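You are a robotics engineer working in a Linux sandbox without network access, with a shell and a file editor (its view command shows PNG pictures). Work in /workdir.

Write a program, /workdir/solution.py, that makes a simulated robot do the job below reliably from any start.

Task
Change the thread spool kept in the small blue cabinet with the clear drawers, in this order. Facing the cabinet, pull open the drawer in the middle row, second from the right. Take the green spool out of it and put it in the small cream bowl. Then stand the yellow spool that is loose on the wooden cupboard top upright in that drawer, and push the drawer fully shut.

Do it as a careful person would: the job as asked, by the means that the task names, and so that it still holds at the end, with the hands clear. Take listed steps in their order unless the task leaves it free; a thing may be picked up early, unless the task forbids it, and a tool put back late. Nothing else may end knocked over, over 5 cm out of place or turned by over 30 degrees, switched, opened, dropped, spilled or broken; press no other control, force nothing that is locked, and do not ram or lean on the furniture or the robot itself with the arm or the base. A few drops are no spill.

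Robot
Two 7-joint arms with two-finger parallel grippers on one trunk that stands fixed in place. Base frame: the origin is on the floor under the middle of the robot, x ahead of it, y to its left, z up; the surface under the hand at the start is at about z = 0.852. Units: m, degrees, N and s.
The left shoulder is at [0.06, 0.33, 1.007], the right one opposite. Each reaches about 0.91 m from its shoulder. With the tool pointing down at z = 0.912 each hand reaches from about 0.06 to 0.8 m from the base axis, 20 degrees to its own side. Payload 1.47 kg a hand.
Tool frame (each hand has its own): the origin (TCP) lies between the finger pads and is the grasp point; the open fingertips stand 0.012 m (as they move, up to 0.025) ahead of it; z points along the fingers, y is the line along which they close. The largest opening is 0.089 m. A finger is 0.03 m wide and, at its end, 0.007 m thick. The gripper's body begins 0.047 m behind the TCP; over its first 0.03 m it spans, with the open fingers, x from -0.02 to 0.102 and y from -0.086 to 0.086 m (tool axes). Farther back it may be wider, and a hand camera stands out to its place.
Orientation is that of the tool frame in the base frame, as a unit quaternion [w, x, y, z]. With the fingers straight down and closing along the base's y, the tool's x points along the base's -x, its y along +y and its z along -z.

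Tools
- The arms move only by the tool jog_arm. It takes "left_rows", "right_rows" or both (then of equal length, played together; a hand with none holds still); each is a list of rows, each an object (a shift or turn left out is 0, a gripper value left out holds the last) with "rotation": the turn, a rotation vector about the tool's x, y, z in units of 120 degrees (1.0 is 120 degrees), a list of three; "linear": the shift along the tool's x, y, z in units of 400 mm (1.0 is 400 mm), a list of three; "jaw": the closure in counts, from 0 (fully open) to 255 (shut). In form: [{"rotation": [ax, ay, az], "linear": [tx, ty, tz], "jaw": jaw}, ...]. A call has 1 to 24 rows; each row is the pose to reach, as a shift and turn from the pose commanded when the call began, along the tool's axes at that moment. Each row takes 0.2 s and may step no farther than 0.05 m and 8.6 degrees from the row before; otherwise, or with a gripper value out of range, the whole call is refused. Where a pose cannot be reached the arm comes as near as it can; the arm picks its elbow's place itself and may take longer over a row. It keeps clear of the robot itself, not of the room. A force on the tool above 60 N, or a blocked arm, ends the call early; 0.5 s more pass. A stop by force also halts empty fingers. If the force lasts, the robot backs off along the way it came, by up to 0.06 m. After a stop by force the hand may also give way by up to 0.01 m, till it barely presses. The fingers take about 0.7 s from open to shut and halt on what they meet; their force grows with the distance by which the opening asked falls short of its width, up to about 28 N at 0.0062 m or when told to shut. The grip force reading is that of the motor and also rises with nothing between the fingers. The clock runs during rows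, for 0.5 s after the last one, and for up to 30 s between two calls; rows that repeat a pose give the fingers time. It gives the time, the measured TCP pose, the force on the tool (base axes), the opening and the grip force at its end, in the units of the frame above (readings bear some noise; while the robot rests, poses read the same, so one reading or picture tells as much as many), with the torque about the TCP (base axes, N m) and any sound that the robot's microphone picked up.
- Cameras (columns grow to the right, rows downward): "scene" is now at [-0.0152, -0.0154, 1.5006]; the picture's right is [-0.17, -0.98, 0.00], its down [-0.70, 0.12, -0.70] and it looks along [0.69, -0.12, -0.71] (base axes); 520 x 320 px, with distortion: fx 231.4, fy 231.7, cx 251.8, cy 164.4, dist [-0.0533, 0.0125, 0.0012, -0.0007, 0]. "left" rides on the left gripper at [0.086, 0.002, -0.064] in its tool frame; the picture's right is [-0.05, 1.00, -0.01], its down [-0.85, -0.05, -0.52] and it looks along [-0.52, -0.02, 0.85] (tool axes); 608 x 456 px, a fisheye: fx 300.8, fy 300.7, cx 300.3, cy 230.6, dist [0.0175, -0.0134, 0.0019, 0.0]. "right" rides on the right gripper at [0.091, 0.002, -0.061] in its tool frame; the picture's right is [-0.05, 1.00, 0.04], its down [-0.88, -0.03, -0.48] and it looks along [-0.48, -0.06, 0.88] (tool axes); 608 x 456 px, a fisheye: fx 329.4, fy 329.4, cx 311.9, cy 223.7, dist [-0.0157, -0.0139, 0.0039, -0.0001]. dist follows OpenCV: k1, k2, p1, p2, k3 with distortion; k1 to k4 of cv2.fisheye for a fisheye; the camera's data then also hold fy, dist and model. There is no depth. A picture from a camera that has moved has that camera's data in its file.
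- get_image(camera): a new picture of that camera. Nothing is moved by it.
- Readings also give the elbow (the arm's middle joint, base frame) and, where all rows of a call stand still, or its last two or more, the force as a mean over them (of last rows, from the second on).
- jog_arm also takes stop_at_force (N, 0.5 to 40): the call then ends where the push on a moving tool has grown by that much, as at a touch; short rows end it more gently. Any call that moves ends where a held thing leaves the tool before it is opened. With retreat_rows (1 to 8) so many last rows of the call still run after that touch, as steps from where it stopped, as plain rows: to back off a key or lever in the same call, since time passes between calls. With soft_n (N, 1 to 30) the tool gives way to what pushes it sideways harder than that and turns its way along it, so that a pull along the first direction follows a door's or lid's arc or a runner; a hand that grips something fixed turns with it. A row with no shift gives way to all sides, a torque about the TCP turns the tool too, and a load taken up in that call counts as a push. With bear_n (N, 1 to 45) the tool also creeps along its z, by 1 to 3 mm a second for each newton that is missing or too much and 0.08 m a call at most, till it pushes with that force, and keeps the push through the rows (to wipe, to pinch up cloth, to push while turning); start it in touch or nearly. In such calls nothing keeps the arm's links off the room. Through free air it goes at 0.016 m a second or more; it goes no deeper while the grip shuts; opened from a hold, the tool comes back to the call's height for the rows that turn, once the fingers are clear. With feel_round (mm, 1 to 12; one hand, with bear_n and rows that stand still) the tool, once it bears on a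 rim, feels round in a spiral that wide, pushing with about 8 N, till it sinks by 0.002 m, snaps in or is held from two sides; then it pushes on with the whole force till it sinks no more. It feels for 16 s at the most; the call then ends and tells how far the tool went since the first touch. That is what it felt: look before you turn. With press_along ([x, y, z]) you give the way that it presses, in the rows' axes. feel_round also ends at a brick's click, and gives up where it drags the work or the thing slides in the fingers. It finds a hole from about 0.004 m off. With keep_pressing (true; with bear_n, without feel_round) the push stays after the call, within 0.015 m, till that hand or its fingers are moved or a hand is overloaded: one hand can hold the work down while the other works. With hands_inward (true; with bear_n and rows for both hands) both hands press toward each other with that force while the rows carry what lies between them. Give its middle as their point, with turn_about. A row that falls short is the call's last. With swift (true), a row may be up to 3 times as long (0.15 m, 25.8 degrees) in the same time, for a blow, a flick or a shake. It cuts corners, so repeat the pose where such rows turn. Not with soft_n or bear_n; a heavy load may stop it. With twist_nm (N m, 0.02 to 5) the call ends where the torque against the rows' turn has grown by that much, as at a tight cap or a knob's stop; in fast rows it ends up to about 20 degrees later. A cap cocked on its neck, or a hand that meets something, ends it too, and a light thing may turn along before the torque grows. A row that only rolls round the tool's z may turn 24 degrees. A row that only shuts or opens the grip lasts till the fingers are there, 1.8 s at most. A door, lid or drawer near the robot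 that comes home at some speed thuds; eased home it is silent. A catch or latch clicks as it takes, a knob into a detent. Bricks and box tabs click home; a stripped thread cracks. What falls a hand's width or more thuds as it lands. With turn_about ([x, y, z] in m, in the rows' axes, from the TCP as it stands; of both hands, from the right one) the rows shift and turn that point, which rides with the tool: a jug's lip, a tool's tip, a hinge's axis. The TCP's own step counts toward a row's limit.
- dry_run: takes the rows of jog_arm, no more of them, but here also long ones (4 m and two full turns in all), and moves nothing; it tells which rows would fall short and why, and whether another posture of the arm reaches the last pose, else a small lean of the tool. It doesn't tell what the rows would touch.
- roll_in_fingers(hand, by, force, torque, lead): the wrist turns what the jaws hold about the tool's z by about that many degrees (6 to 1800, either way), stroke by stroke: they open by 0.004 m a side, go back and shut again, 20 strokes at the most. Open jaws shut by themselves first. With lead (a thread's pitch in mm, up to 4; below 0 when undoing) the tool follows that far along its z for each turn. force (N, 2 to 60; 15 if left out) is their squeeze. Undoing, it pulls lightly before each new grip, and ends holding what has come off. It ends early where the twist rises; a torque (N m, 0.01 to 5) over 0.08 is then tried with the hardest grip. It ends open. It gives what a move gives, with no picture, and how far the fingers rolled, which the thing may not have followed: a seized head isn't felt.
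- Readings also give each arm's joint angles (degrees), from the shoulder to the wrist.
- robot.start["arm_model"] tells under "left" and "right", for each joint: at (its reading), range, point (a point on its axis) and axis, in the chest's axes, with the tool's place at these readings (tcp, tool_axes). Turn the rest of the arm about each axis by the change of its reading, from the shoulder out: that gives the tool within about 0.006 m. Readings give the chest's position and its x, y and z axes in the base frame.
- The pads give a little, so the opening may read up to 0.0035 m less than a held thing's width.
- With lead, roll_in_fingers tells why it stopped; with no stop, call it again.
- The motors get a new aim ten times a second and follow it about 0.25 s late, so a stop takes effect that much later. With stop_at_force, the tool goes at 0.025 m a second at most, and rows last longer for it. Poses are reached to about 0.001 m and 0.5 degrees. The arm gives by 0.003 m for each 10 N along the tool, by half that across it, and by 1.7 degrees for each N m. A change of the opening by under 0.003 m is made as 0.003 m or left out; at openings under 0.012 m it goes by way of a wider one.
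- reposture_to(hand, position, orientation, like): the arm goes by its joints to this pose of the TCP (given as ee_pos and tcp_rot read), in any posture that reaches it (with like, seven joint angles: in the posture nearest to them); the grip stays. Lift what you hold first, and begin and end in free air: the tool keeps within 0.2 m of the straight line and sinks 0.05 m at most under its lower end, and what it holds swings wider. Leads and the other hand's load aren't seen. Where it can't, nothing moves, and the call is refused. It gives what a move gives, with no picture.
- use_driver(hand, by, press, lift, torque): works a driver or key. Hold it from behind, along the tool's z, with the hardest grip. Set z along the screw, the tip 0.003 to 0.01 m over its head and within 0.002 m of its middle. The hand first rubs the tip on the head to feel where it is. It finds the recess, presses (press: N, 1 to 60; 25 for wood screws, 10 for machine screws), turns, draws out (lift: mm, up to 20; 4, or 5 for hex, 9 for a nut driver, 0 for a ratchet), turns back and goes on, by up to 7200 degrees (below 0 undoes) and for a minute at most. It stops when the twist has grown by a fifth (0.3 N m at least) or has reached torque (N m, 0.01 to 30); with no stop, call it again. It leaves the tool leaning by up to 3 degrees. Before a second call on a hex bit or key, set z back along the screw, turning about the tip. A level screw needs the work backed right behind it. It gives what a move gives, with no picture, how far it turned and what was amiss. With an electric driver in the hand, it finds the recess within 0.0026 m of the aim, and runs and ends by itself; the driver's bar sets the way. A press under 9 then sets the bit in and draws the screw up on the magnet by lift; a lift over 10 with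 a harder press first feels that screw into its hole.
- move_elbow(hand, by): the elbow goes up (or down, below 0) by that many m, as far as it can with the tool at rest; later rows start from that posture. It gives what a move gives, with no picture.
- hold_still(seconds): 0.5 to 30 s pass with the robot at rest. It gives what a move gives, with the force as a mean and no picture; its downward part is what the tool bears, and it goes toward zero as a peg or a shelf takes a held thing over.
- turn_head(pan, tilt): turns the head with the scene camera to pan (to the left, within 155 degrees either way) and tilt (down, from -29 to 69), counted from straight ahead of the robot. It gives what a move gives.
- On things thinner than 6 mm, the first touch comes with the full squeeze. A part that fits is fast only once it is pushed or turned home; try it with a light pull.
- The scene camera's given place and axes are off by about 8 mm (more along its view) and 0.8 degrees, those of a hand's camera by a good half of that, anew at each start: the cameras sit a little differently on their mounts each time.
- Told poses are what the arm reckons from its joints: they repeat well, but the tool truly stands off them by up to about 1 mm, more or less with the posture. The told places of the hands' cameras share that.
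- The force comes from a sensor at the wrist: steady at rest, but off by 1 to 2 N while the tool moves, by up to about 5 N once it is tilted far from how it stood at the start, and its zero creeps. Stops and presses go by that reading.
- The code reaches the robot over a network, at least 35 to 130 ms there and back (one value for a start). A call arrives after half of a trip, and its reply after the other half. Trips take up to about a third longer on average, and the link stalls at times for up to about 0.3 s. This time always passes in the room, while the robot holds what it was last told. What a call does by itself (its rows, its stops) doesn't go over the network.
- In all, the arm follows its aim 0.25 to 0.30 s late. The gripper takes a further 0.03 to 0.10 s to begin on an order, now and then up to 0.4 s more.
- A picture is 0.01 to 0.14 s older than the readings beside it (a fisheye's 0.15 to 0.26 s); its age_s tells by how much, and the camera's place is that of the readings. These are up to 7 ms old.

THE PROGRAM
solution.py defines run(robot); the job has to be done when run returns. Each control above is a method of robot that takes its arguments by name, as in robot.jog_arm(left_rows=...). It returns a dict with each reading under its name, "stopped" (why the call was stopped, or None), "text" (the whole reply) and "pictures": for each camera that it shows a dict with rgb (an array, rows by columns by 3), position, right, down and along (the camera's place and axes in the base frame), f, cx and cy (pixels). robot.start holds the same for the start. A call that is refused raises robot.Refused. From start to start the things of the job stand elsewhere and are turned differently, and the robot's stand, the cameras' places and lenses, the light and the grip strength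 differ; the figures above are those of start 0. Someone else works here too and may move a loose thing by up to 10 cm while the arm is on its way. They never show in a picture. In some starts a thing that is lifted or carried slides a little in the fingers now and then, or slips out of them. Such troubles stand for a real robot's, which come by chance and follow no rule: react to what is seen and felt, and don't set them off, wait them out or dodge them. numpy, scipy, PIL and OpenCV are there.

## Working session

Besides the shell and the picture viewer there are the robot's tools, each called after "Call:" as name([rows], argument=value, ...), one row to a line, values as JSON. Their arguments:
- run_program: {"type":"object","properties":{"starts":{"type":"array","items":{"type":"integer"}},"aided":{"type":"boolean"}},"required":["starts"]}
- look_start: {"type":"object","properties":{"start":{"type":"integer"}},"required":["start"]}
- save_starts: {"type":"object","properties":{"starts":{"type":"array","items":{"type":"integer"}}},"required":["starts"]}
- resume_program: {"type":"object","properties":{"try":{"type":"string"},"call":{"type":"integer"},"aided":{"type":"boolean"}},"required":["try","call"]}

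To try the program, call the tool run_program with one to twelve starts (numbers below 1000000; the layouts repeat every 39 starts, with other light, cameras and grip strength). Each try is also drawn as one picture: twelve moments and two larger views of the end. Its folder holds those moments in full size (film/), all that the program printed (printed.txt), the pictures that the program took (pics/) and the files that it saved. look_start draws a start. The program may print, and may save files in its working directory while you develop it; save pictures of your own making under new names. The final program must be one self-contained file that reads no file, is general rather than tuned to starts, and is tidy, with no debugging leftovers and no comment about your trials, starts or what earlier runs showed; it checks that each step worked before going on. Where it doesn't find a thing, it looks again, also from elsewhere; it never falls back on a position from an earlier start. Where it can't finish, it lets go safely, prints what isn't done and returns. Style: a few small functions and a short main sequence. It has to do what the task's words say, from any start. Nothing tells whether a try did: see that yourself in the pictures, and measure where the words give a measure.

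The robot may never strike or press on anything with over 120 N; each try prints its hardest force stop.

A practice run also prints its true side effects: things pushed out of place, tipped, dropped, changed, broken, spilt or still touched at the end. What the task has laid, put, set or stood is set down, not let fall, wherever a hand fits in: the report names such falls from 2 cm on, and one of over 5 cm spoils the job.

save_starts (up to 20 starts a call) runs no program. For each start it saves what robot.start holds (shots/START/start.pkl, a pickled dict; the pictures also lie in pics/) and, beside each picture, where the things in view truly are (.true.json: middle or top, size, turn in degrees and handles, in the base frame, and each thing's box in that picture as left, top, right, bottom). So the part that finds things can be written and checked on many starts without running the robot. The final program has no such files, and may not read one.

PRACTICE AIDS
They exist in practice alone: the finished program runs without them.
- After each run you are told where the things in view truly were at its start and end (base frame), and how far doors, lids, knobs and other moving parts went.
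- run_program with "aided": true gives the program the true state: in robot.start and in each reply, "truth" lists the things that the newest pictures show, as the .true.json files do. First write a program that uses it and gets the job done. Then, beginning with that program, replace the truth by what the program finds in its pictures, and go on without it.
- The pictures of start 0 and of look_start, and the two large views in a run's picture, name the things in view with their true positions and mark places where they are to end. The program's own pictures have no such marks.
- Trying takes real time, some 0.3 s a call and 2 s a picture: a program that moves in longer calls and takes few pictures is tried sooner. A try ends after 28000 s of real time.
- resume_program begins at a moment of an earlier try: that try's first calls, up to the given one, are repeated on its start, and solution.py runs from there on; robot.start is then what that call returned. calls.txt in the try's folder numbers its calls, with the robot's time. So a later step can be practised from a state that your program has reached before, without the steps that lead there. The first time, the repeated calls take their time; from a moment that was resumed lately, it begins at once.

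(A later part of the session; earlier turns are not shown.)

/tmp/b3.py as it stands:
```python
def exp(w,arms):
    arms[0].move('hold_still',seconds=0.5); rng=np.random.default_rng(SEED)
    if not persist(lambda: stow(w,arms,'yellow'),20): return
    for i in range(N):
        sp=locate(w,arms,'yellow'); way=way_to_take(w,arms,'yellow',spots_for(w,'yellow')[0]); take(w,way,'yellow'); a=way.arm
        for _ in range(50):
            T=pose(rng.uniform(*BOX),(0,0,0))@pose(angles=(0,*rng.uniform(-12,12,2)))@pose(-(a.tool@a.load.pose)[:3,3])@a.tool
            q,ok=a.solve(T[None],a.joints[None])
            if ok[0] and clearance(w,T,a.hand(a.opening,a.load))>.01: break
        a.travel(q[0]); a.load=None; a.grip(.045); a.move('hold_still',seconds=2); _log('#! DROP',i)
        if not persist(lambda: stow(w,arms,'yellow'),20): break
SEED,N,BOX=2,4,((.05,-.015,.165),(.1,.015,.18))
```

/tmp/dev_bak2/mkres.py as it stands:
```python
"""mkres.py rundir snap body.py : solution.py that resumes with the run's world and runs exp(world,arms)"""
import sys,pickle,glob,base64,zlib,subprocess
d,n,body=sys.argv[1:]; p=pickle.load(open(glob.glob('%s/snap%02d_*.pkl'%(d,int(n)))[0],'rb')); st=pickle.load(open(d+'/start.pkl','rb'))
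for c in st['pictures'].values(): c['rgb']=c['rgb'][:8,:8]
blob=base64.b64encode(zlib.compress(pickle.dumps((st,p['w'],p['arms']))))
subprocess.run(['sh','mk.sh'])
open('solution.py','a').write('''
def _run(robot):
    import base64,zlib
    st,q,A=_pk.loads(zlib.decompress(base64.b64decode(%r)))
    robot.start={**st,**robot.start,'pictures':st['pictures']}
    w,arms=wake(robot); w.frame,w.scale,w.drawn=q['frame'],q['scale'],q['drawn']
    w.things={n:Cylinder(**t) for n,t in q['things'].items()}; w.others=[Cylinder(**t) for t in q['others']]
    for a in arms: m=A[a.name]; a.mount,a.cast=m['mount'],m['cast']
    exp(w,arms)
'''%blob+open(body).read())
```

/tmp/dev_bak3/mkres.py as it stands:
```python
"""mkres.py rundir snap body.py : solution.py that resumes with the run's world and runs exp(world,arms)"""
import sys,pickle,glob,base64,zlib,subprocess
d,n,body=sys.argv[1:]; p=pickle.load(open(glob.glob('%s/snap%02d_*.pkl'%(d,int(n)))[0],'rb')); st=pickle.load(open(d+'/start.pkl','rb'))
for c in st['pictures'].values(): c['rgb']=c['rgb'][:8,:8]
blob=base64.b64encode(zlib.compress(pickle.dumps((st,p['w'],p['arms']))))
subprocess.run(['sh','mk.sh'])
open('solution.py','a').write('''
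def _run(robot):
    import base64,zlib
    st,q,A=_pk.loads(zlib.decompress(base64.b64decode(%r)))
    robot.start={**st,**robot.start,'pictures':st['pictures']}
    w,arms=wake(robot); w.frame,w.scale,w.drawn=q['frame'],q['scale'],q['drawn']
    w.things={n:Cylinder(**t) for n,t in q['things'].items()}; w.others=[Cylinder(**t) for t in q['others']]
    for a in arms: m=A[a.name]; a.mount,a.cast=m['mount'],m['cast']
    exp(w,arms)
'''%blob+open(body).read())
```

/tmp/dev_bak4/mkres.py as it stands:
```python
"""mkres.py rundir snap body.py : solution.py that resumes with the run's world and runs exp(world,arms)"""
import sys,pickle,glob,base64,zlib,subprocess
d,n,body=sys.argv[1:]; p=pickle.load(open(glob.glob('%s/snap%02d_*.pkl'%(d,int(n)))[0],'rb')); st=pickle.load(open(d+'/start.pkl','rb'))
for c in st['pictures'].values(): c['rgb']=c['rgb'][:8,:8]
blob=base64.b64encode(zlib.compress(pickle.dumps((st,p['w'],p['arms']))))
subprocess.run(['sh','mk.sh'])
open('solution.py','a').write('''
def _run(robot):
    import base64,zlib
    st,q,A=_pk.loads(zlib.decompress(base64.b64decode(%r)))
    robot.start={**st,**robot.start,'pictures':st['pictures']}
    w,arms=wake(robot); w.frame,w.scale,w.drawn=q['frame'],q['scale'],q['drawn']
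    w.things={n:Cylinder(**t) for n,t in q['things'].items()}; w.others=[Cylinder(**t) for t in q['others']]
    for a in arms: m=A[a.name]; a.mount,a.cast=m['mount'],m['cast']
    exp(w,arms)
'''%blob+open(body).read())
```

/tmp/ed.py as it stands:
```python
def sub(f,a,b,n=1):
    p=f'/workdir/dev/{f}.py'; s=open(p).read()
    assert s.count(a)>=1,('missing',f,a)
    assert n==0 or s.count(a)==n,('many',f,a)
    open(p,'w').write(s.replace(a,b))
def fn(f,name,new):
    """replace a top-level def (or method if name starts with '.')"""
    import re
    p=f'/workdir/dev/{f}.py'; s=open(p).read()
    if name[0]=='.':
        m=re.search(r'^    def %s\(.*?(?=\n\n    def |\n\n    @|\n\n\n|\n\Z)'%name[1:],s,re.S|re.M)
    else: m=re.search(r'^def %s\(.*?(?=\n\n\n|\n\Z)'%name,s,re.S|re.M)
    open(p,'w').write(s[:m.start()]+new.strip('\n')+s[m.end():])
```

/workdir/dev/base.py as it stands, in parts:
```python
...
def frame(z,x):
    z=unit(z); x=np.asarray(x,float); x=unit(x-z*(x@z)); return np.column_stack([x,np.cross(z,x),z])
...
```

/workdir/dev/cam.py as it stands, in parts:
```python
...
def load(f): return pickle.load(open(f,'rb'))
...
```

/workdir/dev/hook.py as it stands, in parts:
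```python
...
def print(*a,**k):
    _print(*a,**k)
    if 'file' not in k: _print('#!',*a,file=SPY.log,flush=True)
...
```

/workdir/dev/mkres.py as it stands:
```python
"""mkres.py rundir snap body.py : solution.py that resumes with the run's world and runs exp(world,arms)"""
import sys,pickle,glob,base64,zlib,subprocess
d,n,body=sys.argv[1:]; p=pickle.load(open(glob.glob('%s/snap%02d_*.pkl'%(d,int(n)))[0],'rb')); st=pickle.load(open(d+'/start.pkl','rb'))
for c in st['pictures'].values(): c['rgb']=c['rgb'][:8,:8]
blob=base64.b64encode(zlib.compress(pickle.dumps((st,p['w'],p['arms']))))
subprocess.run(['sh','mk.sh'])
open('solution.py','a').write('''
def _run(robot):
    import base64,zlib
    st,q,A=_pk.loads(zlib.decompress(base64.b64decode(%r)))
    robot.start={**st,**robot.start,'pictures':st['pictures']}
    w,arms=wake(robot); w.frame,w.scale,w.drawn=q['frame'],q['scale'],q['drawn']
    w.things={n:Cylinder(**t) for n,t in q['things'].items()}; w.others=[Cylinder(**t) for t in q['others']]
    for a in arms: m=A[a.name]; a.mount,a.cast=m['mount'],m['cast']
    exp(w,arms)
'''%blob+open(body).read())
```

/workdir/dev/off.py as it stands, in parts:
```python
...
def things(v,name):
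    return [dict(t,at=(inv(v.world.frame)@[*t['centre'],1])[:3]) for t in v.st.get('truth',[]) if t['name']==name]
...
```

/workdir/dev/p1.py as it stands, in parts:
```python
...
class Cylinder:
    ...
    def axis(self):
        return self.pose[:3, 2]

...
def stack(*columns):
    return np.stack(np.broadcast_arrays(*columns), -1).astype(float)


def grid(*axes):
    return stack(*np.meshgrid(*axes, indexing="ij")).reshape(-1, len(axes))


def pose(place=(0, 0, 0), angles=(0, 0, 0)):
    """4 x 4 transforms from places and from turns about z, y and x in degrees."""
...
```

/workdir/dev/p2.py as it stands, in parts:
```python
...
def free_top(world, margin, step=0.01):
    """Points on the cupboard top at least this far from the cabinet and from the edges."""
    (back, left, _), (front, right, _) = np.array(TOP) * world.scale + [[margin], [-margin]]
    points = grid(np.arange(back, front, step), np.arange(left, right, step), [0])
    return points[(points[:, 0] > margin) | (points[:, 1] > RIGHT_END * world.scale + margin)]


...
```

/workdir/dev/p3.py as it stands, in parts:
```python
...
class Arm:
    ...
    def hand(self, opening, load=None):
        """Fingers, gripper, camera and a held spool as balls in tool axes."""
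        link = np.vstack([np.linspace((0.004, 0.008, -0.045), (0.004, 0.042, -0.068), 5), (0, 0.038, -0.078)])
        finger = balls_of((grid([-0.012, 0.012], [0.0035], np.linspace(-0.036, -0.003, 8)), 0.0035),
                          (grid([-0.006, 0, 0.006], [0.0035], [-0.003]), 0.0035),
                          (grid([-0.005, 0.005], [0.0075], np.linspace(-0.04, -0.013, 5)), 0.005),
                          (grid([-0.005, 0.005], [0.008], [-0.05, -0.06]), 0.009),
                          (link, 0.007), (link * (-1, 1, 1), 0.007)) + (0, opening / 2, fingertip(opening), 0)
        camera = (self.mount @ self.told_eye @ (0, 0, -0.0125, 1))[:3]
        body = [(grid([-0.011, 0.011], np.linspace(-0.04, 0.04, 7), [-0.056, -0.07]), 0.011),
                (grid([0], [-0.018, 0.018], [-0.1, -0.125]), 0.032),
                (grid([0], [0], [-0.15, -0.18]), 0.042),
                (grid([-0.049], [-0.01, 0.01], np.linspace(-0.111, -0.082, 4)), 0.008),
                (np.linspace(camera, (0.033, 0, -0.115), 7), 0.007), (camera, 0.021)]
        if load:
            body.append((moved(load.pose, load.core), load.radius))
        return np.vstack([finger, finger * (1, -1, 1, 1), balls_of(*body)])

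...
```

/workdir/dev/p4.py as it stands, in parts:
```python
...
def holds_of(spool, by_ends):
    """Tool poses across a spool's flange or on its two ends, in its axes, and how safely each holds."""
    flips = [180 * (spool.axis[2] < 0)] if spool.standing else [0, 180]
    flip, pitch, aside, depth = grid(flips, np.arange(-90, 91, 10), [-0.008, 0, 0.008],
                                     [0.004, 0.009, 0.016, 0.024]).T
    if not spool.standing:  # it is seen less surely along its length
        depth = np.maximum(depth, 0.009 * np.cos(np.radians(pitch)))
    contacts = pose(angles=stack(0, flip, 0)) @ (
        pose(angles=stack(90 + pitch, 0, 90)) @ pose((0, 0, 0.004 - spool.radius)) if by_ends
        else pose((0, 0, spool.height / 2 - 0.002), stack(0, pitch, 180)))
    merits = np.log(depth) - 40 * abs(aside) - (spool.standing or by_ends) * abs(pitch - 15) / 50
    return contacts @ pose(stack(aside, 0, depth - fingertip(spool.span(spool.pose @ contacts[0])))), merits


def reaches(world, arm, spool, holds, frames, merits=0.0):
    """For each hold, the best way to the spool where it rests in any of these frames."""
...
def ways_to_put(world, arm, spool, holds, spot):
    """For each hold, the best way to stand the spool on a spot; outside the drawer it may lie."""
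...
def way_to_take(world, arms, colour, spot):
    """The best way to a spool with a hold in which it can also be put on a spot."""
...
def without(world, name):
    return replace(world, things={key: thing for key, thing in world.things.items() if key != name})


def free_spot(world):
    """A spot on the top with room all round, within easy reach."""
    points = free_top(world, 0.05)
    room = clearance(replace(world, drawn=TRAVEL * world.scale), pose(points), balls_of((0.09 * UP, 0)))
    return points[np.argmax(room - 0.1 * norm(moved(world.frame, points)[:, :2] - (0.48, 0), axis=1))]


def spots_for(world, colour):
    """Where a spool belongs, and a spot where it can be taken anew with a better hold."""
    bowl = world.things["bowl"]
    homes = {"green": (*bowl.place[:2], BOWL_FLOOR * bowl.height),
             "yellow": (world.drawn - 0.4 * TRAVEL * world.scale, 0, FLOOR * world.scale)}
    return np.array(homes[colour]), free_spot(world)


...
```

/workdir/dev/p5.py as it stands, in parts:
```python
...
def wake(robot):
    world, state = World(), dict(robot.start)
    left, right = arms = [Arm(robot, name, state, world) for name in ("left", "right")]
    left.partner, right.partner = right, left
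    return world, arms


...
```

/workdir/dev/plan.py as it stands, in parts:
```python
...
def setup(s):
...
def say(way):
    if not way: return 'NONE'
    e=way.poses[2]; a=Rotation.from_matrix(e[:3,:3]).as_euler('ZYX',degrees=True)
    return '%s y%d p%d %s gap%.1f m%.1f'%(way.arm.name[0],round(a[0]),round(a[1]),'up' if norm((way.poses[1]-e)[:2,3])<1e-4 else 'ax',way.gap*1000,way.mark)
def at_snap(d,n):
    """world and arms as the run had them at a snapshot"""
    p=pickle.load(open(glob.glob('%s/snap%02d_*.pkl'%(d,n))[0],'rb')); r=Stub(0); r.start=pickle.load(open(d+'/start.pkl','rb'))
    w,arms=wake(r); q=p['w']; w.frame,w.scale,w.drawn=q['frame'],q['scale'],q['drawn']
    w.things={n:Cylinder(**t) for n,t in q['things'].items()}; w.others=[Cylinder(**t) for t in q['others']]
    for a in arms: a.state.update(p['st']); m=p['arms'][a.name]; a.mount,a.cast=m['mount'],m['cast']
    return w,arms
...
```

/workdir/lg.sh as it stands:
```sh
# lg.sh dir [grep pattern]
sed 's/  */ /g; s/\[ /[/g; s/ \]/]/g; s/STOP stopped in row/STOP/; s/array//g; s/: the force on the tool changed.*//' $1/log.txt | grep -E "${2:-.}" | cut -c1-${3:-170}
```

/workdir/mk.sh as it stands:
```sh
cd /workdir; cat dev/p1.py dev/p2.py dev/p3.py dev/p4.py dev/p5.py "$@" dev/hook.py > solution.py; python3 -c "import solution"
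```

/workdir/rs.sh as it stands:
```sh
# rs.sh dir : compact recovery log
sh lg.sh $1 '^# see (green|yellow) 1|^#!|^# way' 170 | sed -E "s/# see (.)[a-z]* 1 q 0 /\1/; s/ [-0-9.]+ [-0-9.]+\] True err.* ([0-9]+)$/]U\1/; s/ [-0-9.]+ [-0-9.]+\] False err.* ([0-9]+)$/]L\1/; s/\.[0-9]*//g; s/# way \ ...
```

Call:
resume_program(try="042_start97", call=263, aided=true)

```text
start 97: the program ran to its end; ended at 1601 s after 619 calls; force stops 0; side effects: thread spool tipped; thread spool on the floor; thread spool was dropped, not set down; picture: runs/045_start97/film.png
truly, at the start (base frame, m): middle third trimmings cabinet drawer middle [0.653, 0.156, 0.925], slid to 0.0256 (shut 0.0, open 0.13); thread spool middle [0.652, 0.168, 0.932], turned -16.0 degrees; small bowl middle [0.397, 0.122, 0.853], turned -108.0 degrees; thread spool middle [0.592, -0.08, 0.851], turned 47.0 degrees; middle third trimmings cabinet drawer inside top [0.654, 0.156, 0.91], turned -92.0 degrees; button middle [0.634, 0.032, 0.982], turned 108.0 degrees; dial middle [0.488, -0.043, 0.877], turned to 0.0 degrees (shut 0.0, open 355.0); top right trimmings cabinet drawer middle [0.674, 0.049, 0.995], slid to 0.0 (shut 0.0, open 0.13); drying timer middle [0.488, -0.043, 0.846], turned -92.0 degrees; button middle [0.637, 0.04, 0.912], turned -39.0 degrees; middle right trimmings cabinet drawer middle [0.674, 0.049, 0.925], slid to 0.0 (shut 0.0, open 0.13); button middle [0.664, 0.058, 0.912], turned -58.0 degrees; button middle [0.654, 0.138, 0.982], turned -60.0 degrees; button middle [0.615, 0.038, 0.842], turned -85.0 degrees; top third trimmings cabinet drawer middle [0.678, 0.155, 0.995], slid to 0.0 (shut 0.0, open 0.13); water bottle cap middle [0.62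, -0.372, 1.028], turned -92.0 degrees
truly, at the end (base frame, m): middle third trimmings cabinet drawer middle [0.653, 0.156, 0.925], slid to 0.0255 (shut 0.0, open 0.13); thread spool middle [0.399, 0.122, 0.858], turned -38.0 degrees; small bowl middle [0.397, 0.122, 0.853], turned -108.0 degrees; thread spool middle [0.168, -0.027, 0.012], turned -55.0 degrees; middle third trimmings cabinet drawer inside top [0.655, 0.156, 0.91], turned -92.0 degrees; button middle [0.654, 0.138, 0.982], turned -60.0 degrees; button middle [0.672, 0.161, 0.982], turned -88.0 degrees; button middle [0.633, 0.275, 0.982], turned -92.0 degrees; top third trimmings cabinet drawer middle [0.678, 0.155, 0.995], slid to 0.0 (shut 0.0, open 0.13); button middle [0.634, 0.032, 0.982], turned 108.0 degrees; top right trimmings cabinet drawer middle [0.674, 0.049, 0.995], slid to 0.0 (shut 0.0, open 0.13); top second trimmings cabinet drawer middle [0.683, 0.261, 0.995], slid to 0.0 (shut 0.0, open 0.13); button middle [0.655, 0.296, 0.982], turned -23.0 degrees; button middle [0.672, 0.031, 0.982], turned 173.0 degrees; button middle [0.637, 0.04, 0.912], turned -39.0 degrees; button middle [0.698, 0.057, 0.982], turned -48.0 degrees
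truly, parts that move: middle third trimmings cabinet drawer slides from 0 (shut) to 130 (open) mm: 25.6 at the start, 25.1 to 129.6 on the way, 25.5 at the end; dial turns from 0 (shut) to 355 (open) degrees: 0 at the start, 0 to 0 on the way, 0 at the end; top right trimmings cabinet drawer slides from 0 (shut) to 130 (open) mm: 0 at the start, 0 to 0 on the way, 0 at the end; middle right trimmings cabinet drawer slides from 0 (shut) to 130 (open) mm: 0 at the start, 0 to 0 on the way, 0 at the end; top third trimmings cabinet drawer slides from 0 (shut) to 130 (open) mm: 0 at the start, 0 to 0 on the way, 0 at the end; top left trimmings cabinet drawer slides from 0 (shut) to 130 (open) mm: 0 at the start, 0 to 0 on the way, 0 at the end; top second trimmings cabinet drawer slides from 0 (shut) to 130 (open) mm: 0 at the start, 0 to 0 on the way, 0 at the end; middle left trimmings cabinet drawer slides from 0 (shut) to 130 (open) mm: 0 at the start, 0 to 0 on the way, 0 at the end
Trying again: the yellow spool did not come along
Trying again: the yellow spool did not come along
Trying again: the yellow spool is not to be seen
Trying again: the yellow spool is not to be seen
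Trying again: the yellow spool is not to be seen
Trying again: the yellow spool is not to be seen
Trying again: the yellow spool is not to be seen
Trying again: the yellow spool is not to be seen
Trying again: the yellow spool is not to be seen
Trying again: the yellow spool is not to be seen
Trying again: the yellow spool is not to be seen
cpu 87 calls 619
```

```bash
cd /workdir && sh rs.sh runs/045_start97
```

```text
y[47 -13 96 83]L90|r 0, 15 gap 12|y[39 7 96 -79]L90|l 0, 25 gap 12|y[41 7 96 -79]L90|l 0, 25 gap 12|y[39 7 96 -79]L90|l 0, 25 gap 12|y[43 8 96 -79]L90|r 30, 35 gap 11|y[52 10 96 -80]L90|l 0, 15 gap 12|y[57 -0 96 83]L90|l -7, 15 gap 6|y[58 -4 95 82]L90|l -90, 0 gap 12|y[212 270 15 2]L90|l -88, 0 gap 10|y[210 266 14 1]L90|TA: the yellow spool did not come along|y[191 263 15 -2]L90|l -92, 0 gap 10|y[189 260 14 -2]L90|l 90, 0 gap 12|y[211 254 15 0]L90|l -90, 0 gap 10|y[210 250 14 -0]L90|l 90, 0 gap 12|y[212 266 15 -1]L90|l 178, -70 gap 2|y[211 263 14 -0]L90|TA: the yellow spool did not come along|yNone None|yNone None|yNone None|yNone None|yNone None|yNone None|yNone None|l 0, 25 gap 12|TA: the yellow spool is not to be seen|yNone None|yNone None|yNone None|yNone None|yNone None|yNone None|yNone None|l 0, 25 gap 12|TA: the yellow spool is not to be seen|yNone None|yNone None|yNone None|yNone None|yNone None|yNone None|yNone None|l 0, 25 gap 12|TA: the yellow spool is not to be seen|yNone None|yNone None|yNone None|yNone None|yNone None|yNone None|yNone None|l 0, 25 gap 12|TA: the yellow spool is not to be seen|yNone None|yNone None|yNone None|yNone None|yNone None|yNone None|yNone None|l 0, 25 gap 12|TA: the yellow spool is not to be seen|yNone None|yNone None|yNone None|yNone None|yNone None|yNone None|yNone None|l 0, 25 gap 12|TA: the yellow spool is not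 to be seen|yNone None|yNone None|yNone None|yNone None|yNone None|yNone None|yNone None|l 0, 25 gap 12|TA: the yellow spool is not to be seen|yNone None|yNone None|yNone None|yNone None|yNone None|yNone None|yNone None|l 0, 25 gap 12|TA: the yellow spool is not to be seen|yNone None|yNone None|yNone None|yNone None|yNone None|yNone None|yNone None|l 0, 25 gap 12|TA: the yellow spool is not to be seen|cpu 87 calls 619|
```

```bash
cd /workdir && cat > /tmp/d2.py <<'E'
import os; os.environ['OMP_NUM_THREADS']=os.environ['OPENBLAS_NUM_THREADS']='1'
exec(open('/workdir/dev/plan.py').read())
from multiprocessing import Pool
def one(a):
    s,hd=a; w,arms,now=setup(s); k=w.scale; r,h=.0148*k,.046*k; w.things.pop('green',0); w.things.pop('yellow',0)
    p=free_spot(w); w.things['yellow']=sp=Cylinder(pose(p+r*UP,(hd,90,0)),r,h)
    spot=spots_for(w,'yellow')[1]; way=way_to_take(w,arms,'yellow',spot)
    if not way: return '--'
    put=ways_to_put(without(w,'yellow'),way.arm,sp,way.hold[None],spot)[0]; up=(put.poses[2]@inv(way.hold))[2,2]
    return ' '.join(say(way).split()[:3])+' g%d'%(way.gap*1000) if up>.9 else 'lie'
H=range(0,360,45)
for s in map(int,sys.argv[1:]):
    with Pool() as p: R=p.map(one,[(s,h) for h in H],1)
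    w,_,_=setup(s); w.things.pop('yellow',0); p=free_spot(w); print(s,np.int32(p[:2]*1000),np.int32((w.frame@[*p,1])[:2]*1000),' | '.join(R))
E
time python3 /tmp/d2.py 19 0 1 2 3 5 8 13; sh lg.sh runs/045_start97 . 150 | grep -v -e ' rep ' -e SNAP | sed 's/ q\[[^]]*\]//' | grep -A9 -e "-88, 0" -e "178, -70"
```

```text
19 [218 275] [ 371 -107] r y0 p20 g4 | r y45 p20 g4 | r y-90 p-60 g4 | r y-45 p-60 g4 | r y180 p20 g4 | lie | r y-90 p20 g4 | r y-45 p20 g4
0 [154 149] [474 -19] r y0 p40 g6 | l y45 p20 g4 | r y-90 p-60 g4 | r y-45 p-60 g4 | l y-177 p10 g3 | lie | r y-95 p19 g4 | r y-45 p40 g6
1 [184 113] [362  -7] r y0 p20 g7 | r y45 p20 g7 | r y90 p20 g7 | lie | r y180 p20 g7 | lie | r y-90 p20 g7 | r y-45 p20 g7
2 [ 92 205] [ 451 -116] r y0 p20 g4 | r y45 p20 g4 | r y-90 p-60 g5 | r y-45 p-50 g4 | r y-177 p20 g2 | lie | l y-90 p10 g3 | r y-45 p20 g4
3 [210 149] [ 660 -115] l y0 p20 g4 | r y-135 p-60 g4 | r y-90 p-60 g4 | r y135 p20 g4 | r y-179 p10 g5 | lie | l y-90 p30 g7 | r y-45 p40 g6
5 [170 127] [422  33] l y0 p20 g7 | l y45 p20 g7 | l y90 p20 g7 | l y135 p20 g7 | r y-175 p19 g2 | lie | r y-90 p20 g7 | r y-45 p30 g6
8 [218 366] [635 150] l y0 p20 g4 | r y-135 p-60 g4 | l y90 p10 g6 | l y135 p10 g6 | l y180 p20 g4 | l y45 p-50 g5 | l y90 p-60 g4 | l y-45 p20 g4
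13 [106 193] [ 522 -126] r y0 p20 g4 | r y-135 p-60 g4 | r y-90 p-60 g4 | r y-45 p-60 g4 | r y-179 p10 g4 | lie | lie | r y-45 p10 g6
# way ('left', ([-88, 0]), 'gap 10.5 mark -12.2')
162 744.0 jog l j67 [283. -158.9 430.8] [24 19] F [-0.3 0.7 -0.1] op 65.7 
168 761.4 jog l 10 [212.1 278.5 94.2] [-88 0] F [-0.2 1. 0.] op 65.7 
# see yellow 1 q 0 [210.7 266.8 14.1 1.9 14.1 44.7] False err [1.4 -1.2 0.8 -0.4 -0.3] 90
171 766.4 jog l 5 [209.6 278.7 33.9] [-87 0] F [-0.1 0.7 -0.1] op 65.7 
172 768.2 jog l j255 [210. 278.8 33.6] [-87 0] F [-0.2 0.6 -0.2] op 45.9 load [-0. -2.8 -1.8] tilt 90 
173 770.1 jog l [211.7 278.5 94.3] [-88 0] F [-0.2 0.6 -0.3] op 45.9 load [-0.8 -3.5 -2.5] tilt 90 
174 771.7 jog l [223.6 278.6 137.2] [-88 0] F [-0.2 0.6 -0.4] op 0.0 load [-36.5 -9.7 -105.4] tilt 90 STOP 5 (left hand): the 
176 774.7 jog l [242.7 278.9 200.4] [-88 0] F [-0.1 0.8 -0.3] op 0.0 
#! Trying again: the yellow spool did not come along
--
# way ('left', ([178, -70]), 'gap 2.1 mark -6.5')
260 948.0 jog l j111 [283.4 -158.7 431.1] [24 19] F [-0. 0.8 -0.3] op 50.5 
268 968.8 jog l 10 [245.2 264.8 88.] [179 -70] F [0. 1.1 0.] op 50.5 
# see yellow 1 q 0 [211.9 263. 14.4 -0.1 14.4 45.1] False err [2.5 -1. 2.1 -0.1 0.1] 90
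271 973.8 jog l 5 [244.9 264.7 28.2] [178 -70] F [0.2 1. -0.1] op 50.5 
272 974.9 jog l j255 [245. 264.8 28.3] [178 -70] F [-0. 1. 0.] op 29.0 load [-2.7 -0.8 -2.9] tilt 90 
273 976.5 jog l [245.6 264.7 87.9] [179 -70] F [-0.3 1.1 -0.5] op 22.8 load [9.7 2.1 -41.8] tilt 58 
274 977.0 jog l [245.8 264.9 88.4] [179 -70] F [-0.4 1. -0.6] op 0.0 load [-14.4 -220.4 -47.3] tilt 0 STOP 1 (left hand): th
276 980.8 jog l [275.8 265.2 200.6] [179 -70] F [-0.2 1.1 -0.1] op 0.0 
#! Trying again: the yellow spool did not come along
real	3m35.747s
user	6m42.403s
sys	0m8.744s
```

```bash
cd /workdir && cp runs/034_start97/start.pkl runs/045_start97/ && sh lg.sh runs/045_start97 'SNAP|way' 50 | grep -B2 -m1 -e "-88, 0"; cat > /tmp/d3.py <<'E'
exec(open('/workdir/dev/plan.py').read())
w,arms=at_snap('runs/045_start97',int(sys.argv[1])); np.set_printoptions(precision=3,suppress=True)
print({n:(t.place,t.axis,t.radius) for n,t in w.things.items()},[(o.place,o.radius) for o in w.others],spots_for(w,'yellow'),free_spot(without(w,'yellow')))
sp=w.things['yellow']; W=without(w,'yellow'); holds,m=holds_of(sp,False)
G=grid([0,180],np.arange(-90,91,10),[-8,0,8],[4,9,16,24])
for a in arms:
    fr=pose(sp.place,(np.degrees(np.arctan2(sp.axis[1],sp.axis[0])),90,0))@pose(angles=stack([0,180],0,0))
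    t=reaches(W,a,sp,holds,fr); I=[i for i,x in enumerate(t) if x]; P=ways_to_put(W,a,sp,holds[I],spots_for(w,'yellow')[1])
    for i,p in zip(I,P):
        if G[i,0]==0 and abs(G[i,1])<90 and G[i,3]==4: print(a.name,G[i],say(t[i]),'->',say(p),p and (p.poses[2]@inv(holds[i]))[2,2].round())
E
python3 /tmp/d3.py $(sh lg.sh runs/045_start97 'SNAP|way' 50 | grep -B1 -m1 -e "-88, 0" | head -1 | awk '{print $3}')
```

```text
158 SNAP 20 right
161 SNAP 21 right
# way ('left', ([-88, 0]), 'gap 10.5 mark -12.2')
{'bowl': (array([0.2  , 0.045, 0.023]), array([0., 0., 1.]), np.float64(0.05865947993868737)), 'green': (array([0.201, 0.045, 0.032]), array([0., 0., 1.]), np.float64(0.013938698125409937)), 'yellow': (array([0.212, 0.271, 0.015]), array([-0.999, -0.038,  0.   ]), np.float64(0.01523522607658168))} [(array([-0.049,  0.533,  0.118]), np.float64(0.041458078997893714)), (array([0.098, 0.206, 0.038]), np.float64(0.03505807899789371))] (array([0.077, 0.   , 0.081]), array([-0.01 ,  0.269,  0.   ])) [0.21  0.259 0.   ]
left [  0. -80.  -8.   4.] l y-178 p10 up gap10.3 m-4.6 -> l y0 p10 up gap12.0 m-2.1 0.0
left [  0. -80.   0.   4.] l y-178 p10 up gap8.9 m-4.7 -> l y0 p10 up gap12.0 m-2.1 0.0
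left [  0. -80.   8.   4.] l y-178 p10 up gap7.5 m-4.9 -> l y0 p10 up gap12.0 m-2.1 0.0
left [  0. -70.  -8.   4.] l y-178 p20 up gap9.3 m-4.7 -> l y0 p20 up gap11.1 m-2.2 0.0
left [  0. -70.   0.   4.] l y-178 p20 up gap6.9 m-5.0 -> l y0 p20 up gap12.0 m-2.2 0.0
left [  0. -70.   8.   4.] l y-178 p20 up gap4.2 m-5.5 -> l y-150 p-70 up gap2.5 m2.9 1.0
left [  0. -60.  -8.   4.] l y-178 p30 up gap8.7 m-4.8 -> l y0 p30 up gap9.0 m-2.5 0.0
left [  0. -60.   0.   4.] l y-178 p30 up gap4.7 m-5.4 -> l y30 p30 up gap7.3 m-3.0 0.0
left [ 0. 60.  0.  4.] l y2 p-30 up gap4.7 m-5.1 -> l y-150 p-30 up gap7.3 m-3.3 0.0
left [ 0. 60.  8.  4.] l y2 p-30 up gap8.7 m-4.5 -> l y180 p-30 up gap9.0 m-2.7 0.0
left [ 0. 70. -8.  4.] l y2 p-20 up gap4.2 m-5.2 -> l y165 p-20 up gap10.2 m-2.6 0.0
left [ 0. 70.  0.  4.] l y2 p-20 up gap6.9 m-4.7 -> l y180 p-20 up gap12.0 m-2.4 0.0
left [ 0. 70.  8.  4.] l y2 p-20 up gap9.7 m-4.4 -> l y180 p-20 up gap12.0 m-2.4 0.0
left [ 0. 80. -8.  4.] l y2 p-10 up gap7.5 m-4.6 -> l y180 p-10 up gap12.0 m-2.4 0.0
left [ 0. 80.  0.  4.] l y2 p-10 up gap8.9 m-4.4 -> l y180 p-10 up gap12.0 m-2.4 0.0
left [ 0. 80.  8.  4.] l y2 p-10 up gap10.3 m-4.3 -> l y180 p-10 up gap12.0 m-2.4 0.0
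right [  0. -80.  -8.   4.] r y-178 p10 up gap9.5 m-4.6 -> r y0 p10 up gap12.0 m-2.1 0.0
right [  0. -80.   0.   4.] r y-178 p10 up gap8.9 m-4.7 -> r y-105 p-80 up gap5.0 m3.9 1.0
right [  0. -80.   8.   4.] r y-178 p10 up gap7.5 m-4.8 -> r y-120 p-80 up gap12.0 m4.8 1.0
right [  0. -70.   0.   4.] r y-178 p20 up gap2.7 m-5.9 -> r y-105 p-70 up gap12.0 m4.8 1.0
right [  0. -70.   8.   4.] r y-178 p20 up gap4.2 m-5.4 -> r y-105 p-70 up gap11.7 m4.8 1.0
right [  0. -60.  -8.   4.] r y-178 p30 up gap3.3 m-5.7 -> r y-120 p-60 up gap12.0 m4.8 1.0
right [  0. -60.   0.   4.] r y-178 p30 up gap4.7 m-5.3 -> r y-120 p-60 up gap12.0 m4.8 1.0
right [ 0. 60.  0.  4.] r y2 p-30 up gap4.7 m-5.1 -> r y-135 p-30 up gap10.7 m-3.1 0.0
right [ 0. 60.  8.  4.] r y2 p-30 up gap8.7 m-4.4 -> r y180 p-30 up gap9.0 m-2.7 0.0
right [ 0. 70. -8.  4.] r y2 p-20 up gap4.2 m-5.2 -> r y165 p-20 up gap10.2 m-2.7 0.0
right [ 0. 70.  0.  4.] r y2 p-20 up gap6.9 m-4.7 -> r y180 p-20 up gap12.0 m-2.4 0.0
right [ 0. 70.  8.  4.] r y2 p-20 up gap9.7 m-4.3 -> r y180 p-20 up gap12.0 m-2.4 0.0
right [ 0. 80. -8.  4.] r y2 p-10 up gap7.5 m-4.6 -> r y180 p-10 up gap12.0 m-2.4 0.0
right [ 0. 80.  0.  4.] r y2 p-10 up gap8.9 m-4.4 -> r y180 p-10 up gap12.0 m-2.4 0.0
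right [ 0. 80.  8.  4.] r y2 p-10 up gap10.3 m-4.3 -> r y180 p-10 up gap12.0 m-2.4 0.0
```

```bash
cd /workdir && python3 - <<'E'
exec(open('/tmp/ed.py').read())
sub('p4','return np.array(homes[colour]), free_spot(world)','return np.array(homes[colour]), free_spot(without(world, colour))')
sub('p4','points = free_top(world, 0.05)','points = free_top(world, 0.08)')
import pickle,glob,cv2,numpy as np
ims=[pickle.load(open(glob.glob('/workdir/runs/045_start97/snap%02d*'%n)[0],'rb'))['pic']['rgb'][150:310,200:420] for n in (15,16,17,19,20,21)]
cv2.imwrite('/tmp/o.png',cv2.resize(np.vstack([np.hstack(ims[:3]),np.hstack(ims[3:])])[...,::-1],None,fx=1.6,fy=1.6,interpolation=cv2.INTER_CUBIC))
E
sh lg.sh runs/045_start97 'SNAP|way|see' 70 | grep -B12 -m1 -e "-88, 0"; sh lg.sh runs/045_start97 . 150 | grep -v -e ' rep ' -e SNAP | sed 's/ q\[[^]]*\]//' | grep -A16 -m1 -e "-7, 15"
```

```text
121 SNAP 15 right
# see yellow 1 q 0 [57.2 -0.8 96. 83. 14.7 45.7] False err [0.8 3.5 1.
124 SNAP 16 right
# way ('left', ([-7, 15]), 'gap 6.1 mark -12.7')
130 SNAP 17 left
# see yellow 1 q 0 [58.1 -4.4 95.7 82.4 14.4 44.] False err [1.7 -0.1 
# way ('left', ([-90, 0]), 'gap 12.0 mark -2.5')
142 SNAP 18 left
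155 SNAP 19 right
# see yellow 1 q 0 [212.4 270.7 15.2 2.2 15.2 45.4] False err [3.2 2.7
158 SNAP 20 right
161 SNAP 21 right
# way ('left', ([-88, 0]), 'gap 10.5 mark -12.2')
# way ('left', ([-7, 15]), 'gap 6.1 mark -12.7')
125 672.4 jog l j101 [283.7 -159.1 430.8] [24 19] F [-0.1 0.3 -0.2] op 53.1 
128 678.5 jog l 10 [55.5 -1.5 182.8] [-7 15] F [-0. 0.4 -0.1] op 53.1 
# see yellow 1 q 0 [58.1 -4.4 95.7 82.4 14.4 44.] False err [1.7 -0.1 1.4 -0.1 -1.] 90
131 683.5 jog l 5 [55.4 -3.1 121.6] [-7 15] F [-0.2 0.6 -0.1] op 53.1 
132 685.2 jog l j255 [55.6 -3.1 121.4] [-7 15] F [-0. 0.4 -0.1] op 45.5 load [-0.5 -0.1 -0.9] tilt 90 
133 687.1 jog l [55.9 -1.2 182.6] [-7 15] F [-0.1 0.6 -0.2] op 45.5 load [-0.8 0.2 -1.1] tilt 91 
134 688.9 jog l [85.7 -0.5 221.9] [-7 15] F [-0.2 0.6 -0.5] op 45.5 load [-0.8 0.6 -0.4] tilt 90 
# way ('left', ([-90, 0]), 'gap 12.0 mark -2.5')
140 705.0 jog l 10 [210.3 265.1 106.] [-90 0] F [-0.1 0.9 -0.3] op 45.2 load [-0.6 -0.2 -3.8] tilt 91 
143 708.8 jog l 6 [210.1 266.2 61.3] [-90 0] F [-0.3 0.6 -0.4] op 45.2 load [-0.4 0.7 -4.1] tilt 91 
144 712.8 jog l 3 [209.7 267.1 41.6] [-90 0] F [-0. 0.7 0.2] op 45.2 load [-0.2 0.1 -3.4] tilt 90 STOP 17 (left hand)
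146 715.0 jog l j66 [209.8 267.1 41.5] [-90 0] F [-0.1 0.6 -0.2] op 65.7 
147 716.9 jog l [210.5 266.2 106.2] [-90 0] F [-0. 0.7 -0.3] op 65.7 
148 719.4 jog l [239.5 266.4 199.6] [-90 0] F [-0.4 0.5 -0.7] op 65.7 
# see yellow 1 q 0 [212.4 270.7 15.2 2.2 15.2 45.4] False err [3.2 2.7 1.9 0.7 0.4] 90
# way ('left', ([-88, 0]), 'gap 10.5 mark -12.2')
```

View /tmp/o.png

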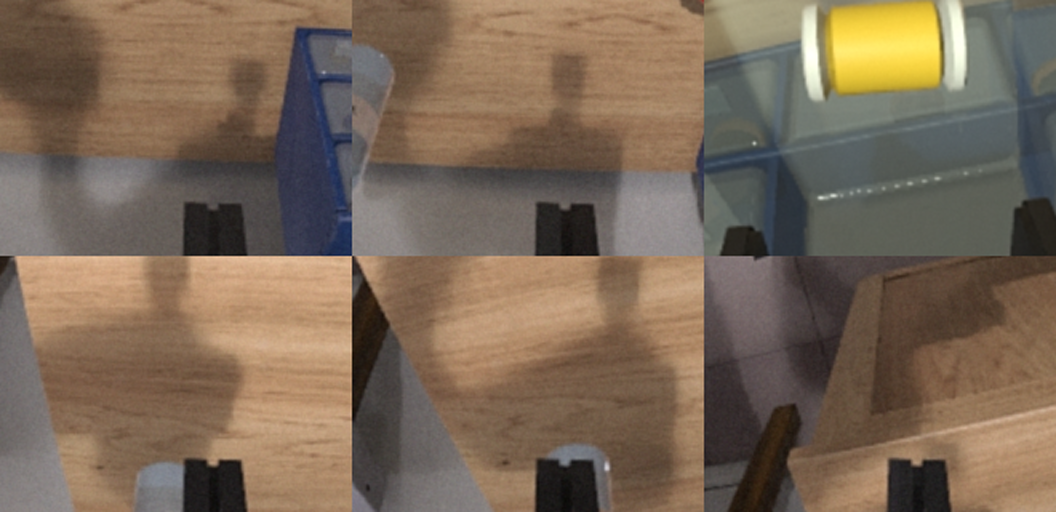

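```bash
cd /workdir && python3 - <<'E'
s=open('dev/mkres.py').read()
s=s.replace("""    robot.start={**st,**robot.start,'pictures':st['pictures']}
    w,arms=wake(robot);""","""    now,robot.start=robot.start,st
    w,arms=wake(robot); arms[0].state.update(now);""")
open('dev/mkres.py','w').write(s)
exec(open('/tmp/ed.py').read())
sub('p4','depth = np.maximum(depth, 0.009 * np.cos(np.radians(pitch)))','depth = np.maximum(depth, 0.006 + 0.006 * np.cos(np.radians(pitch)))')
sub('p4','pose((0, 0, 0.004 - spool.radius))','pose((0, 0, 0.001 - spool.radius))')
sub('p4','[-0.008, 0, 0.008],','[-0.006, 0, 0.006],')
E
python3 dev/mkres.py runs/042_start97 7 /tmp/b3.py;  time python3 /tmp/d2.py 19 0 2 
```

```text
19 [188 305] [ 400 -139] r y0 p20 g4 | r y45 p20 g4 | r y90 p20 g4 | r y135 p20 g4 | r y180 p20 g4 | lie | r y-90 p20 g4 | r y-45 p20 g4
0 [154 149] [474 -19] r y0 p20 g4 | l y45 p20 g4 | r y90 p20 g4 | r y135 p20 g4 | lie | lie | lie | r y-45 p20 g4
2 [ 92 205] [ 451 -116] r y0 p20 g4 | r y45 p20 g4 | r y90 p20 g4 | r y135 p20 g4 | r y-177 p20 g2 | lie | l y-90 p10 g5 | r y-45 p20 g4
real	1m28.784s
user	2m44.575s
sys	0m4.337s
```

Call:
resume_program(try="042_start97", call=263, aided=true)

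```text
start 97: the program ran to its end; ended at 1655 s after 683 calls; force stops 0; side effects: none; picture: runs/046_start97/film.png
truly, at the start (base frame, m): middle third trimmings cabinet drawer middle [0.653, 0.156, 0.925], slid to 0.0256 (shut 0.0, open 0.13); thread spool middle [0.652, 0.168, 0.932], turned -16.0 degrees; small bowl middle [0.397, 0.122, 0.853], turned -108.0 degrees; thread spool middle [0.592, -0.08, 0.851], turned 47.0 degrees; middle third trimmings cabinet drawer inside top [0.654, 0.156, 0.91], turned -92.0 degrees; button middle [0.634, 0.032, 0.982], turned 108.0 degrees; dial middle [0.488, -0.043, 0.877], turned to 0.0 degrees (shut 0.0, open 355.0); top right trimmings cabinet drawer middle [0.674, 0.049, 0.995], slid to 0.0 (shut 0.0, open 0.13); drying timer middle [0.488, -0.043, 0.846], turned -92.0 degrees; button middle [0.637, 0.04, 0.912], turned -39.0 degrees; middle right trimmings cabinet drawer middle [0.674, 0.049, 0.925], slid to 0.0 (shut 0.0, open 0.13); button middle [0.664, 0.058, 0.912], turned -58.0 degrees; button middle [0.654, 0.138, 0.982], turned -60.0 degrees; button middle [0.615, 0.038, 0.842], turned -85.0 degrees; top third trimmings cabinet drawer middle [0.678, 0.155, 0.995], slid to 0.0 (shut 0.0, open 0.13); water bottle cap middle [0.62, -0.372, 1.028], turned -92.0 degrees
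truly, at the end (base frame, m): middle third trimmings cabinet drawer middle [0.55, 0.16, 0.925], slid to 0.1286 (shut 0.0, open 0.13); thread spool middle [0.399, 0.122, 0.858], turned -38.0 degrees; small bowl middle [0.397, 0.122, 0.853], turned -108.0 degrees; thread spool middle [0.524, 0.163, 0.932], turned -23.0 degrees; middle third trimmings cabinet drawer inside top [0.552, 0.16, 0.91], turned -92.0 degrees; button middle [0.654, 0.138, 0.982], turned -60.0 degrees; button middle [0.672, 0.161, 0.982], turned -88.0 degrees; button middle [0.633, 0.275, 0.982], turned -92.0 degrees; top third trimmings cabinet drawer middle [0.678, 0.155, 0.995], slid to 0.0 (shut 0.0, open 0.13); button middle [0.634, 0.032, 0.982], turned 108.0 degrees; top second trimmings cabinet drawer middle [0.683, 0.261, 0.995], slid to 0.0 (shut 0.0, open 0.13); button middle [0.655, 0.296, 0.982], turned -23.0 degrees; top right trimmings cabinet drawer middle [0.674, 0.049, 0.995], slid to 0.0 (shut 0.0, open 0.13); button middle [0.71, 0.168, 0.982], turned 31.0 degrees; button middle [0.672, 0.031, 0.982], turned 173.0 degrees; button middle [0.637, 0.04, 0.912], turned -39.0 degrees
truly, parts that move: middle third trimmings cabinet drawer slides from 0 (shut) to 130 (open) mm: 25.6 at the start, 25.6 to 129.6 on the way, 128.6 at the end; dial turns from 0 (shut) to 355 (open) degrees: 0 at the start, 0 to 0 on the way, 0 at the end; top right trimmings cabinet drawer slides from 0 (shut) to 130 (open) mm: 0 at the start, 0 to 0 on the way, 0 at the end; middle right trimmings cabinet drawer slides from 0 (shut) to 130 (open) mm: 0 at the start, 0 to 0 on the way, 0 at the end; top third trimmings cabinet drawer slides from 0 (shut) to 130 (open) mm: 0 at the start, 0 to 0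 on the way, 0 at the end; top left trimmings cabinet drawer slides from 0 (shut) to 130 (open) mm: 0 at the start, 0 to 0 on the way, 0 at the end; top second trimmings cabinet drawer slides from 0 (shut) to 130 (open) mm: 0 at the start, 0 to 0 on the way, 0 at the end; middle left trimmings cabinet drawer slides from 0 (shut) to 130 (open) mm: 0 at the start, 0 to 0 on the way, 0 at the end
Trying again: the yellow spool did not come along
cpu 90 calls 683
```

```bash
cd /workdir && sh rs.sh runs/046_start97 | sed 's/\(yNone None|\)\{2,\}/yNone*|/g' | cut -c1-1500
```

```text
y[48 -16 95 81]L90|l 0, 15 gap 12|y[40 4 95 -81]L90|r 8, 15 gap 2|y[39 5 95 -79]L90|r -90, 0 gap 12|y[183 297 15 -0]L90|r 180, -60 gap 2|y[180 297 15 -0]L90|r 15, 30 gap 11 mark 4)|y[73 -0 104]U0|r 0, 10 gap 12|y[73 -0 104]U0|
DROP 0|y[43 -18 95 6]L90|l 30, 35 gap 11|y[46 -9 95 39]L90|l 39, 0 gap 5|y[46 -8 95 39]L90|l 180, 0 gap 12|y[185 299 15 1]L90|r -178, -60 gap 2|y[183 299 15 1]L90|r 15, 30 gap 11 mark 4)|y[70 -0 104]U0|r 0, 10 gap 12|y[71 -0 104]U0|
DROP 1|y[98 0 95 88]L90|l -1, -3 gap 5|y[99 0 95 86]L90|l 90, -10 gap 12|y[182 300 15 -0]L90|r 179, -60 gap 2|y[180 299 14 0]L90|r 15, 30 gap 11 mark 4)|y[72 -0 104]U0|r 0, 10 gap 12|y[72 -0 104]U0|
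DROP 2|y[21 10 95 14]L90|l 0, 25 gap 8|y[35 18 95 1]L90|r 30, 25 gap 8|y[62 20 95 46]L90|r 30, 15 gap 10|y[69 14 95 45]L90|l 136, -13 gap 3|y[67 14 95 47]L90|l 90, -20 gap 11|y[183 304 15 -0]L90|l 179, -60 gap 2|y[181 302 14 -0]L90|l 0, 30 gap 12 mark 4)|y[73 0 103]U180|r 15, 40 gap 8|y[66 -0 103]U180|r -15, -50 gap 8|y[183 298 15 -16]L90|r -17, -50 gap 2|y[180 298 15 -15]L90|TA: the yellow spool did not come along|y[175 297 15 -19]L90|r 161, -60 gap 2|y[173 297 15 -20]L90|r 15, 30 gap 11 mark 4)|y[74 -0 104]U0|r 0, 10 gap 12|y[74 -0 104]U0|
DROP 3|y[33 24 95 -2]L90|r 30, 25 gap 5|y[52 25 95 18]L90|l 30, 15 gap 3|y[52 25 95 18]L90|l 30, 15 gap 3|y[55 16 95 17]L90|l 15, 15 gap 11|y[58 8 95 17]L90|l 18, 0 gap 3|y[58 8 95 17]L90|l 180, 0 gap 12|y[184 298 15 -0]L90|r 180, -60 gap 2|y[182 298 15 0]L90|r 15, 30 gap 11 mark 4)|y[75 -1 104]U0|cpu 90 calls 683|
```

```bash
cd /workdir && rm -rf /tmp/dev_bak4 && cp -r dev /tmp/dev_bak4 && sed -i 's/^SEED.*/SEED,N,BOX=3,7,((.04,-.15,.06),(.14,.15,.16))/' /tmp/b3.py && python3 dev/mkres.py runs/034_start97 22 /tmp/b3.py
```

```text
(no output)
```

Call:
resume_program(try="034_start97", call=109, aided=true)

```text
start 97: the program ran to its end; ended at 1839 s after 906 calls; force stops 0; side effects: thread spool tipped; picture: runs/047_start97/film.png
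truly, at the start (base frame, m): middle third trimmings cabinet drawer middle [0.653, 0.156, 0.925], slid to 0.0256 (shut 0.0, open 0.13); thread spool middle [0.652, 0.168, 0.932], turned -16.0 degrees; small bowl middle [0.397, 0.122, 0.853], turned -108.0 degrees; thread spool middle [0.592, -0.08, 0.851], turned 47.0 degrees; middle third trimmings cabinet drawer inside top [0.654, 0.156, 0.91], turned -92.0 degrees; button middle [0.634, 0.032, 0.982], turned 108.0 degrees; dial middle [0.488, -0.043, 0.877], turned to 0.0 degrees (shut 0.0, open 355.0); top right trimmings cabinet drawer middle [0.674, 0.049, 0.995], slid to 0.0 (shut 0.0, open 0.13); drying timer middle [0.488, -0.043, 0.846], turned -92.0 degrees; button middle [0.637, 0.04, 0.912], turned -39.0 degrees; middle right trimmings cabinet drawer middle [0.674, 0.049, 0.925], slid to 0.0 (shut 0.0, open 0.13); button middle [0.664, 0.058, 0.912], turned -58.0 degrees; button middle [0.654, 0.138, 0.982], turned -60.0 degrees; button middle [0.615, 0.038, 0.842], turned -85.0 degrees; top third trimmings cabinet drawer middle [0.678, 0.155, 0.995], slid to 0.0 (shut 0.0, open 0.13); water bottle cap middle [0.62, -0.372, 1.028], turned -92.0 degrees
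truly, at the end (base frame, m): middle third trimmings cabinet drawer middle [0.549, 0.16, 0.925], slid to 0.1295 (shut 0.0, open 0.13); thread spool middle [0.399, 0.122, 0.858], turned -38.0 degrees; small bowl middle [0.397, 0.122, 0.853], turned -108.0 degrees; thread spool middle [0.594, 0.154, 0.925], turned -80.0 degrees; middle third trimmings cabinet drawer inside top [0.551, 0.16, 0.91], turned -92.0 degrees; button middle [0.633, 0.275, 0.982], turned -92.0 degrees; dial middle [0.488, -0.043, 0.877], turned to 0.0 degrees (shut 0.0, open 355.0); top third trimmings cabinet drawer middle [0.678, 0.155, 0.995], slid to 0.0 (shut 0.0, open 0.13); drying timer middle [0.488, -0.043, 0.846], turned -92.0 degrees; button middle [0.655, 0.296, 0.982], turned -23.0 degrees; button middle [0.637, 0.04, 0.912], turned -39.0 degrees; top second trimmings cabinet drawer middle [0.683, 0.261, 0.995], slid to 0.0 (shut 0.0, open 0.13); top right trimmings cabinet drawer middle [0.674, 0.049, 0.995], slid to 0.0 (shut 0.0, open 0.13); thread spool middle [0.649, 0.162, 0.863], turned -92.0 degrees; button middle [0.615, 0.038, 0.842], turned -85.0 degrees; middle second trimmings cabinet drawer middle [0.683, 0.261, 0.925], slid to 0.0 (shut 0.0, open 0.13)
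truly, parts that move: middle third trimmings cabinet drawer slides from 0 (shut) to 130 (open) mm: 25.6 at the start, 24.7 to 129.6 on the way, 129.5 at the end; dial turns from 0 (shut) to 355 (open) degrees: 0 at the start, 0 to 0 on the way, 0 at the end; top right trimmings cabinet drawer slides from 0 (shut) to 130 (open) mm: 0 at the start, 0 to 0 on the way, 0 at the end; middle right trimmings cabinet drawer slides from 0 (shut) to 130 (open) mm: 0 at the start, 0 to 0 on the way, 0 at the end; top third trimmings cabinet drawer slides from 0 (shut) to 130 (open) mm: 0 at the start, 0 to 0 on the way, 0 at the end; top second trimmings cabinet drawer slides from 0 (shut) to 130 (open) mm: 0 at the start, 0 to 0 on the way, 0 at the end; bottom third trimmings cabinet drawer slides from 0 (shut) to 130 (open) mm: 0 at the start, 0 to 0 on the way, 0 at the end; top left trimmings cabinet drawer slides from 0 (shut) to 130 (open) mm: 0 at the start, 0 to 0 on the way, 0 at the end
Trying again: the yellow spool did not come along
Trying again: the yellow spool did not come to rest
cpu 130 calls 906
```

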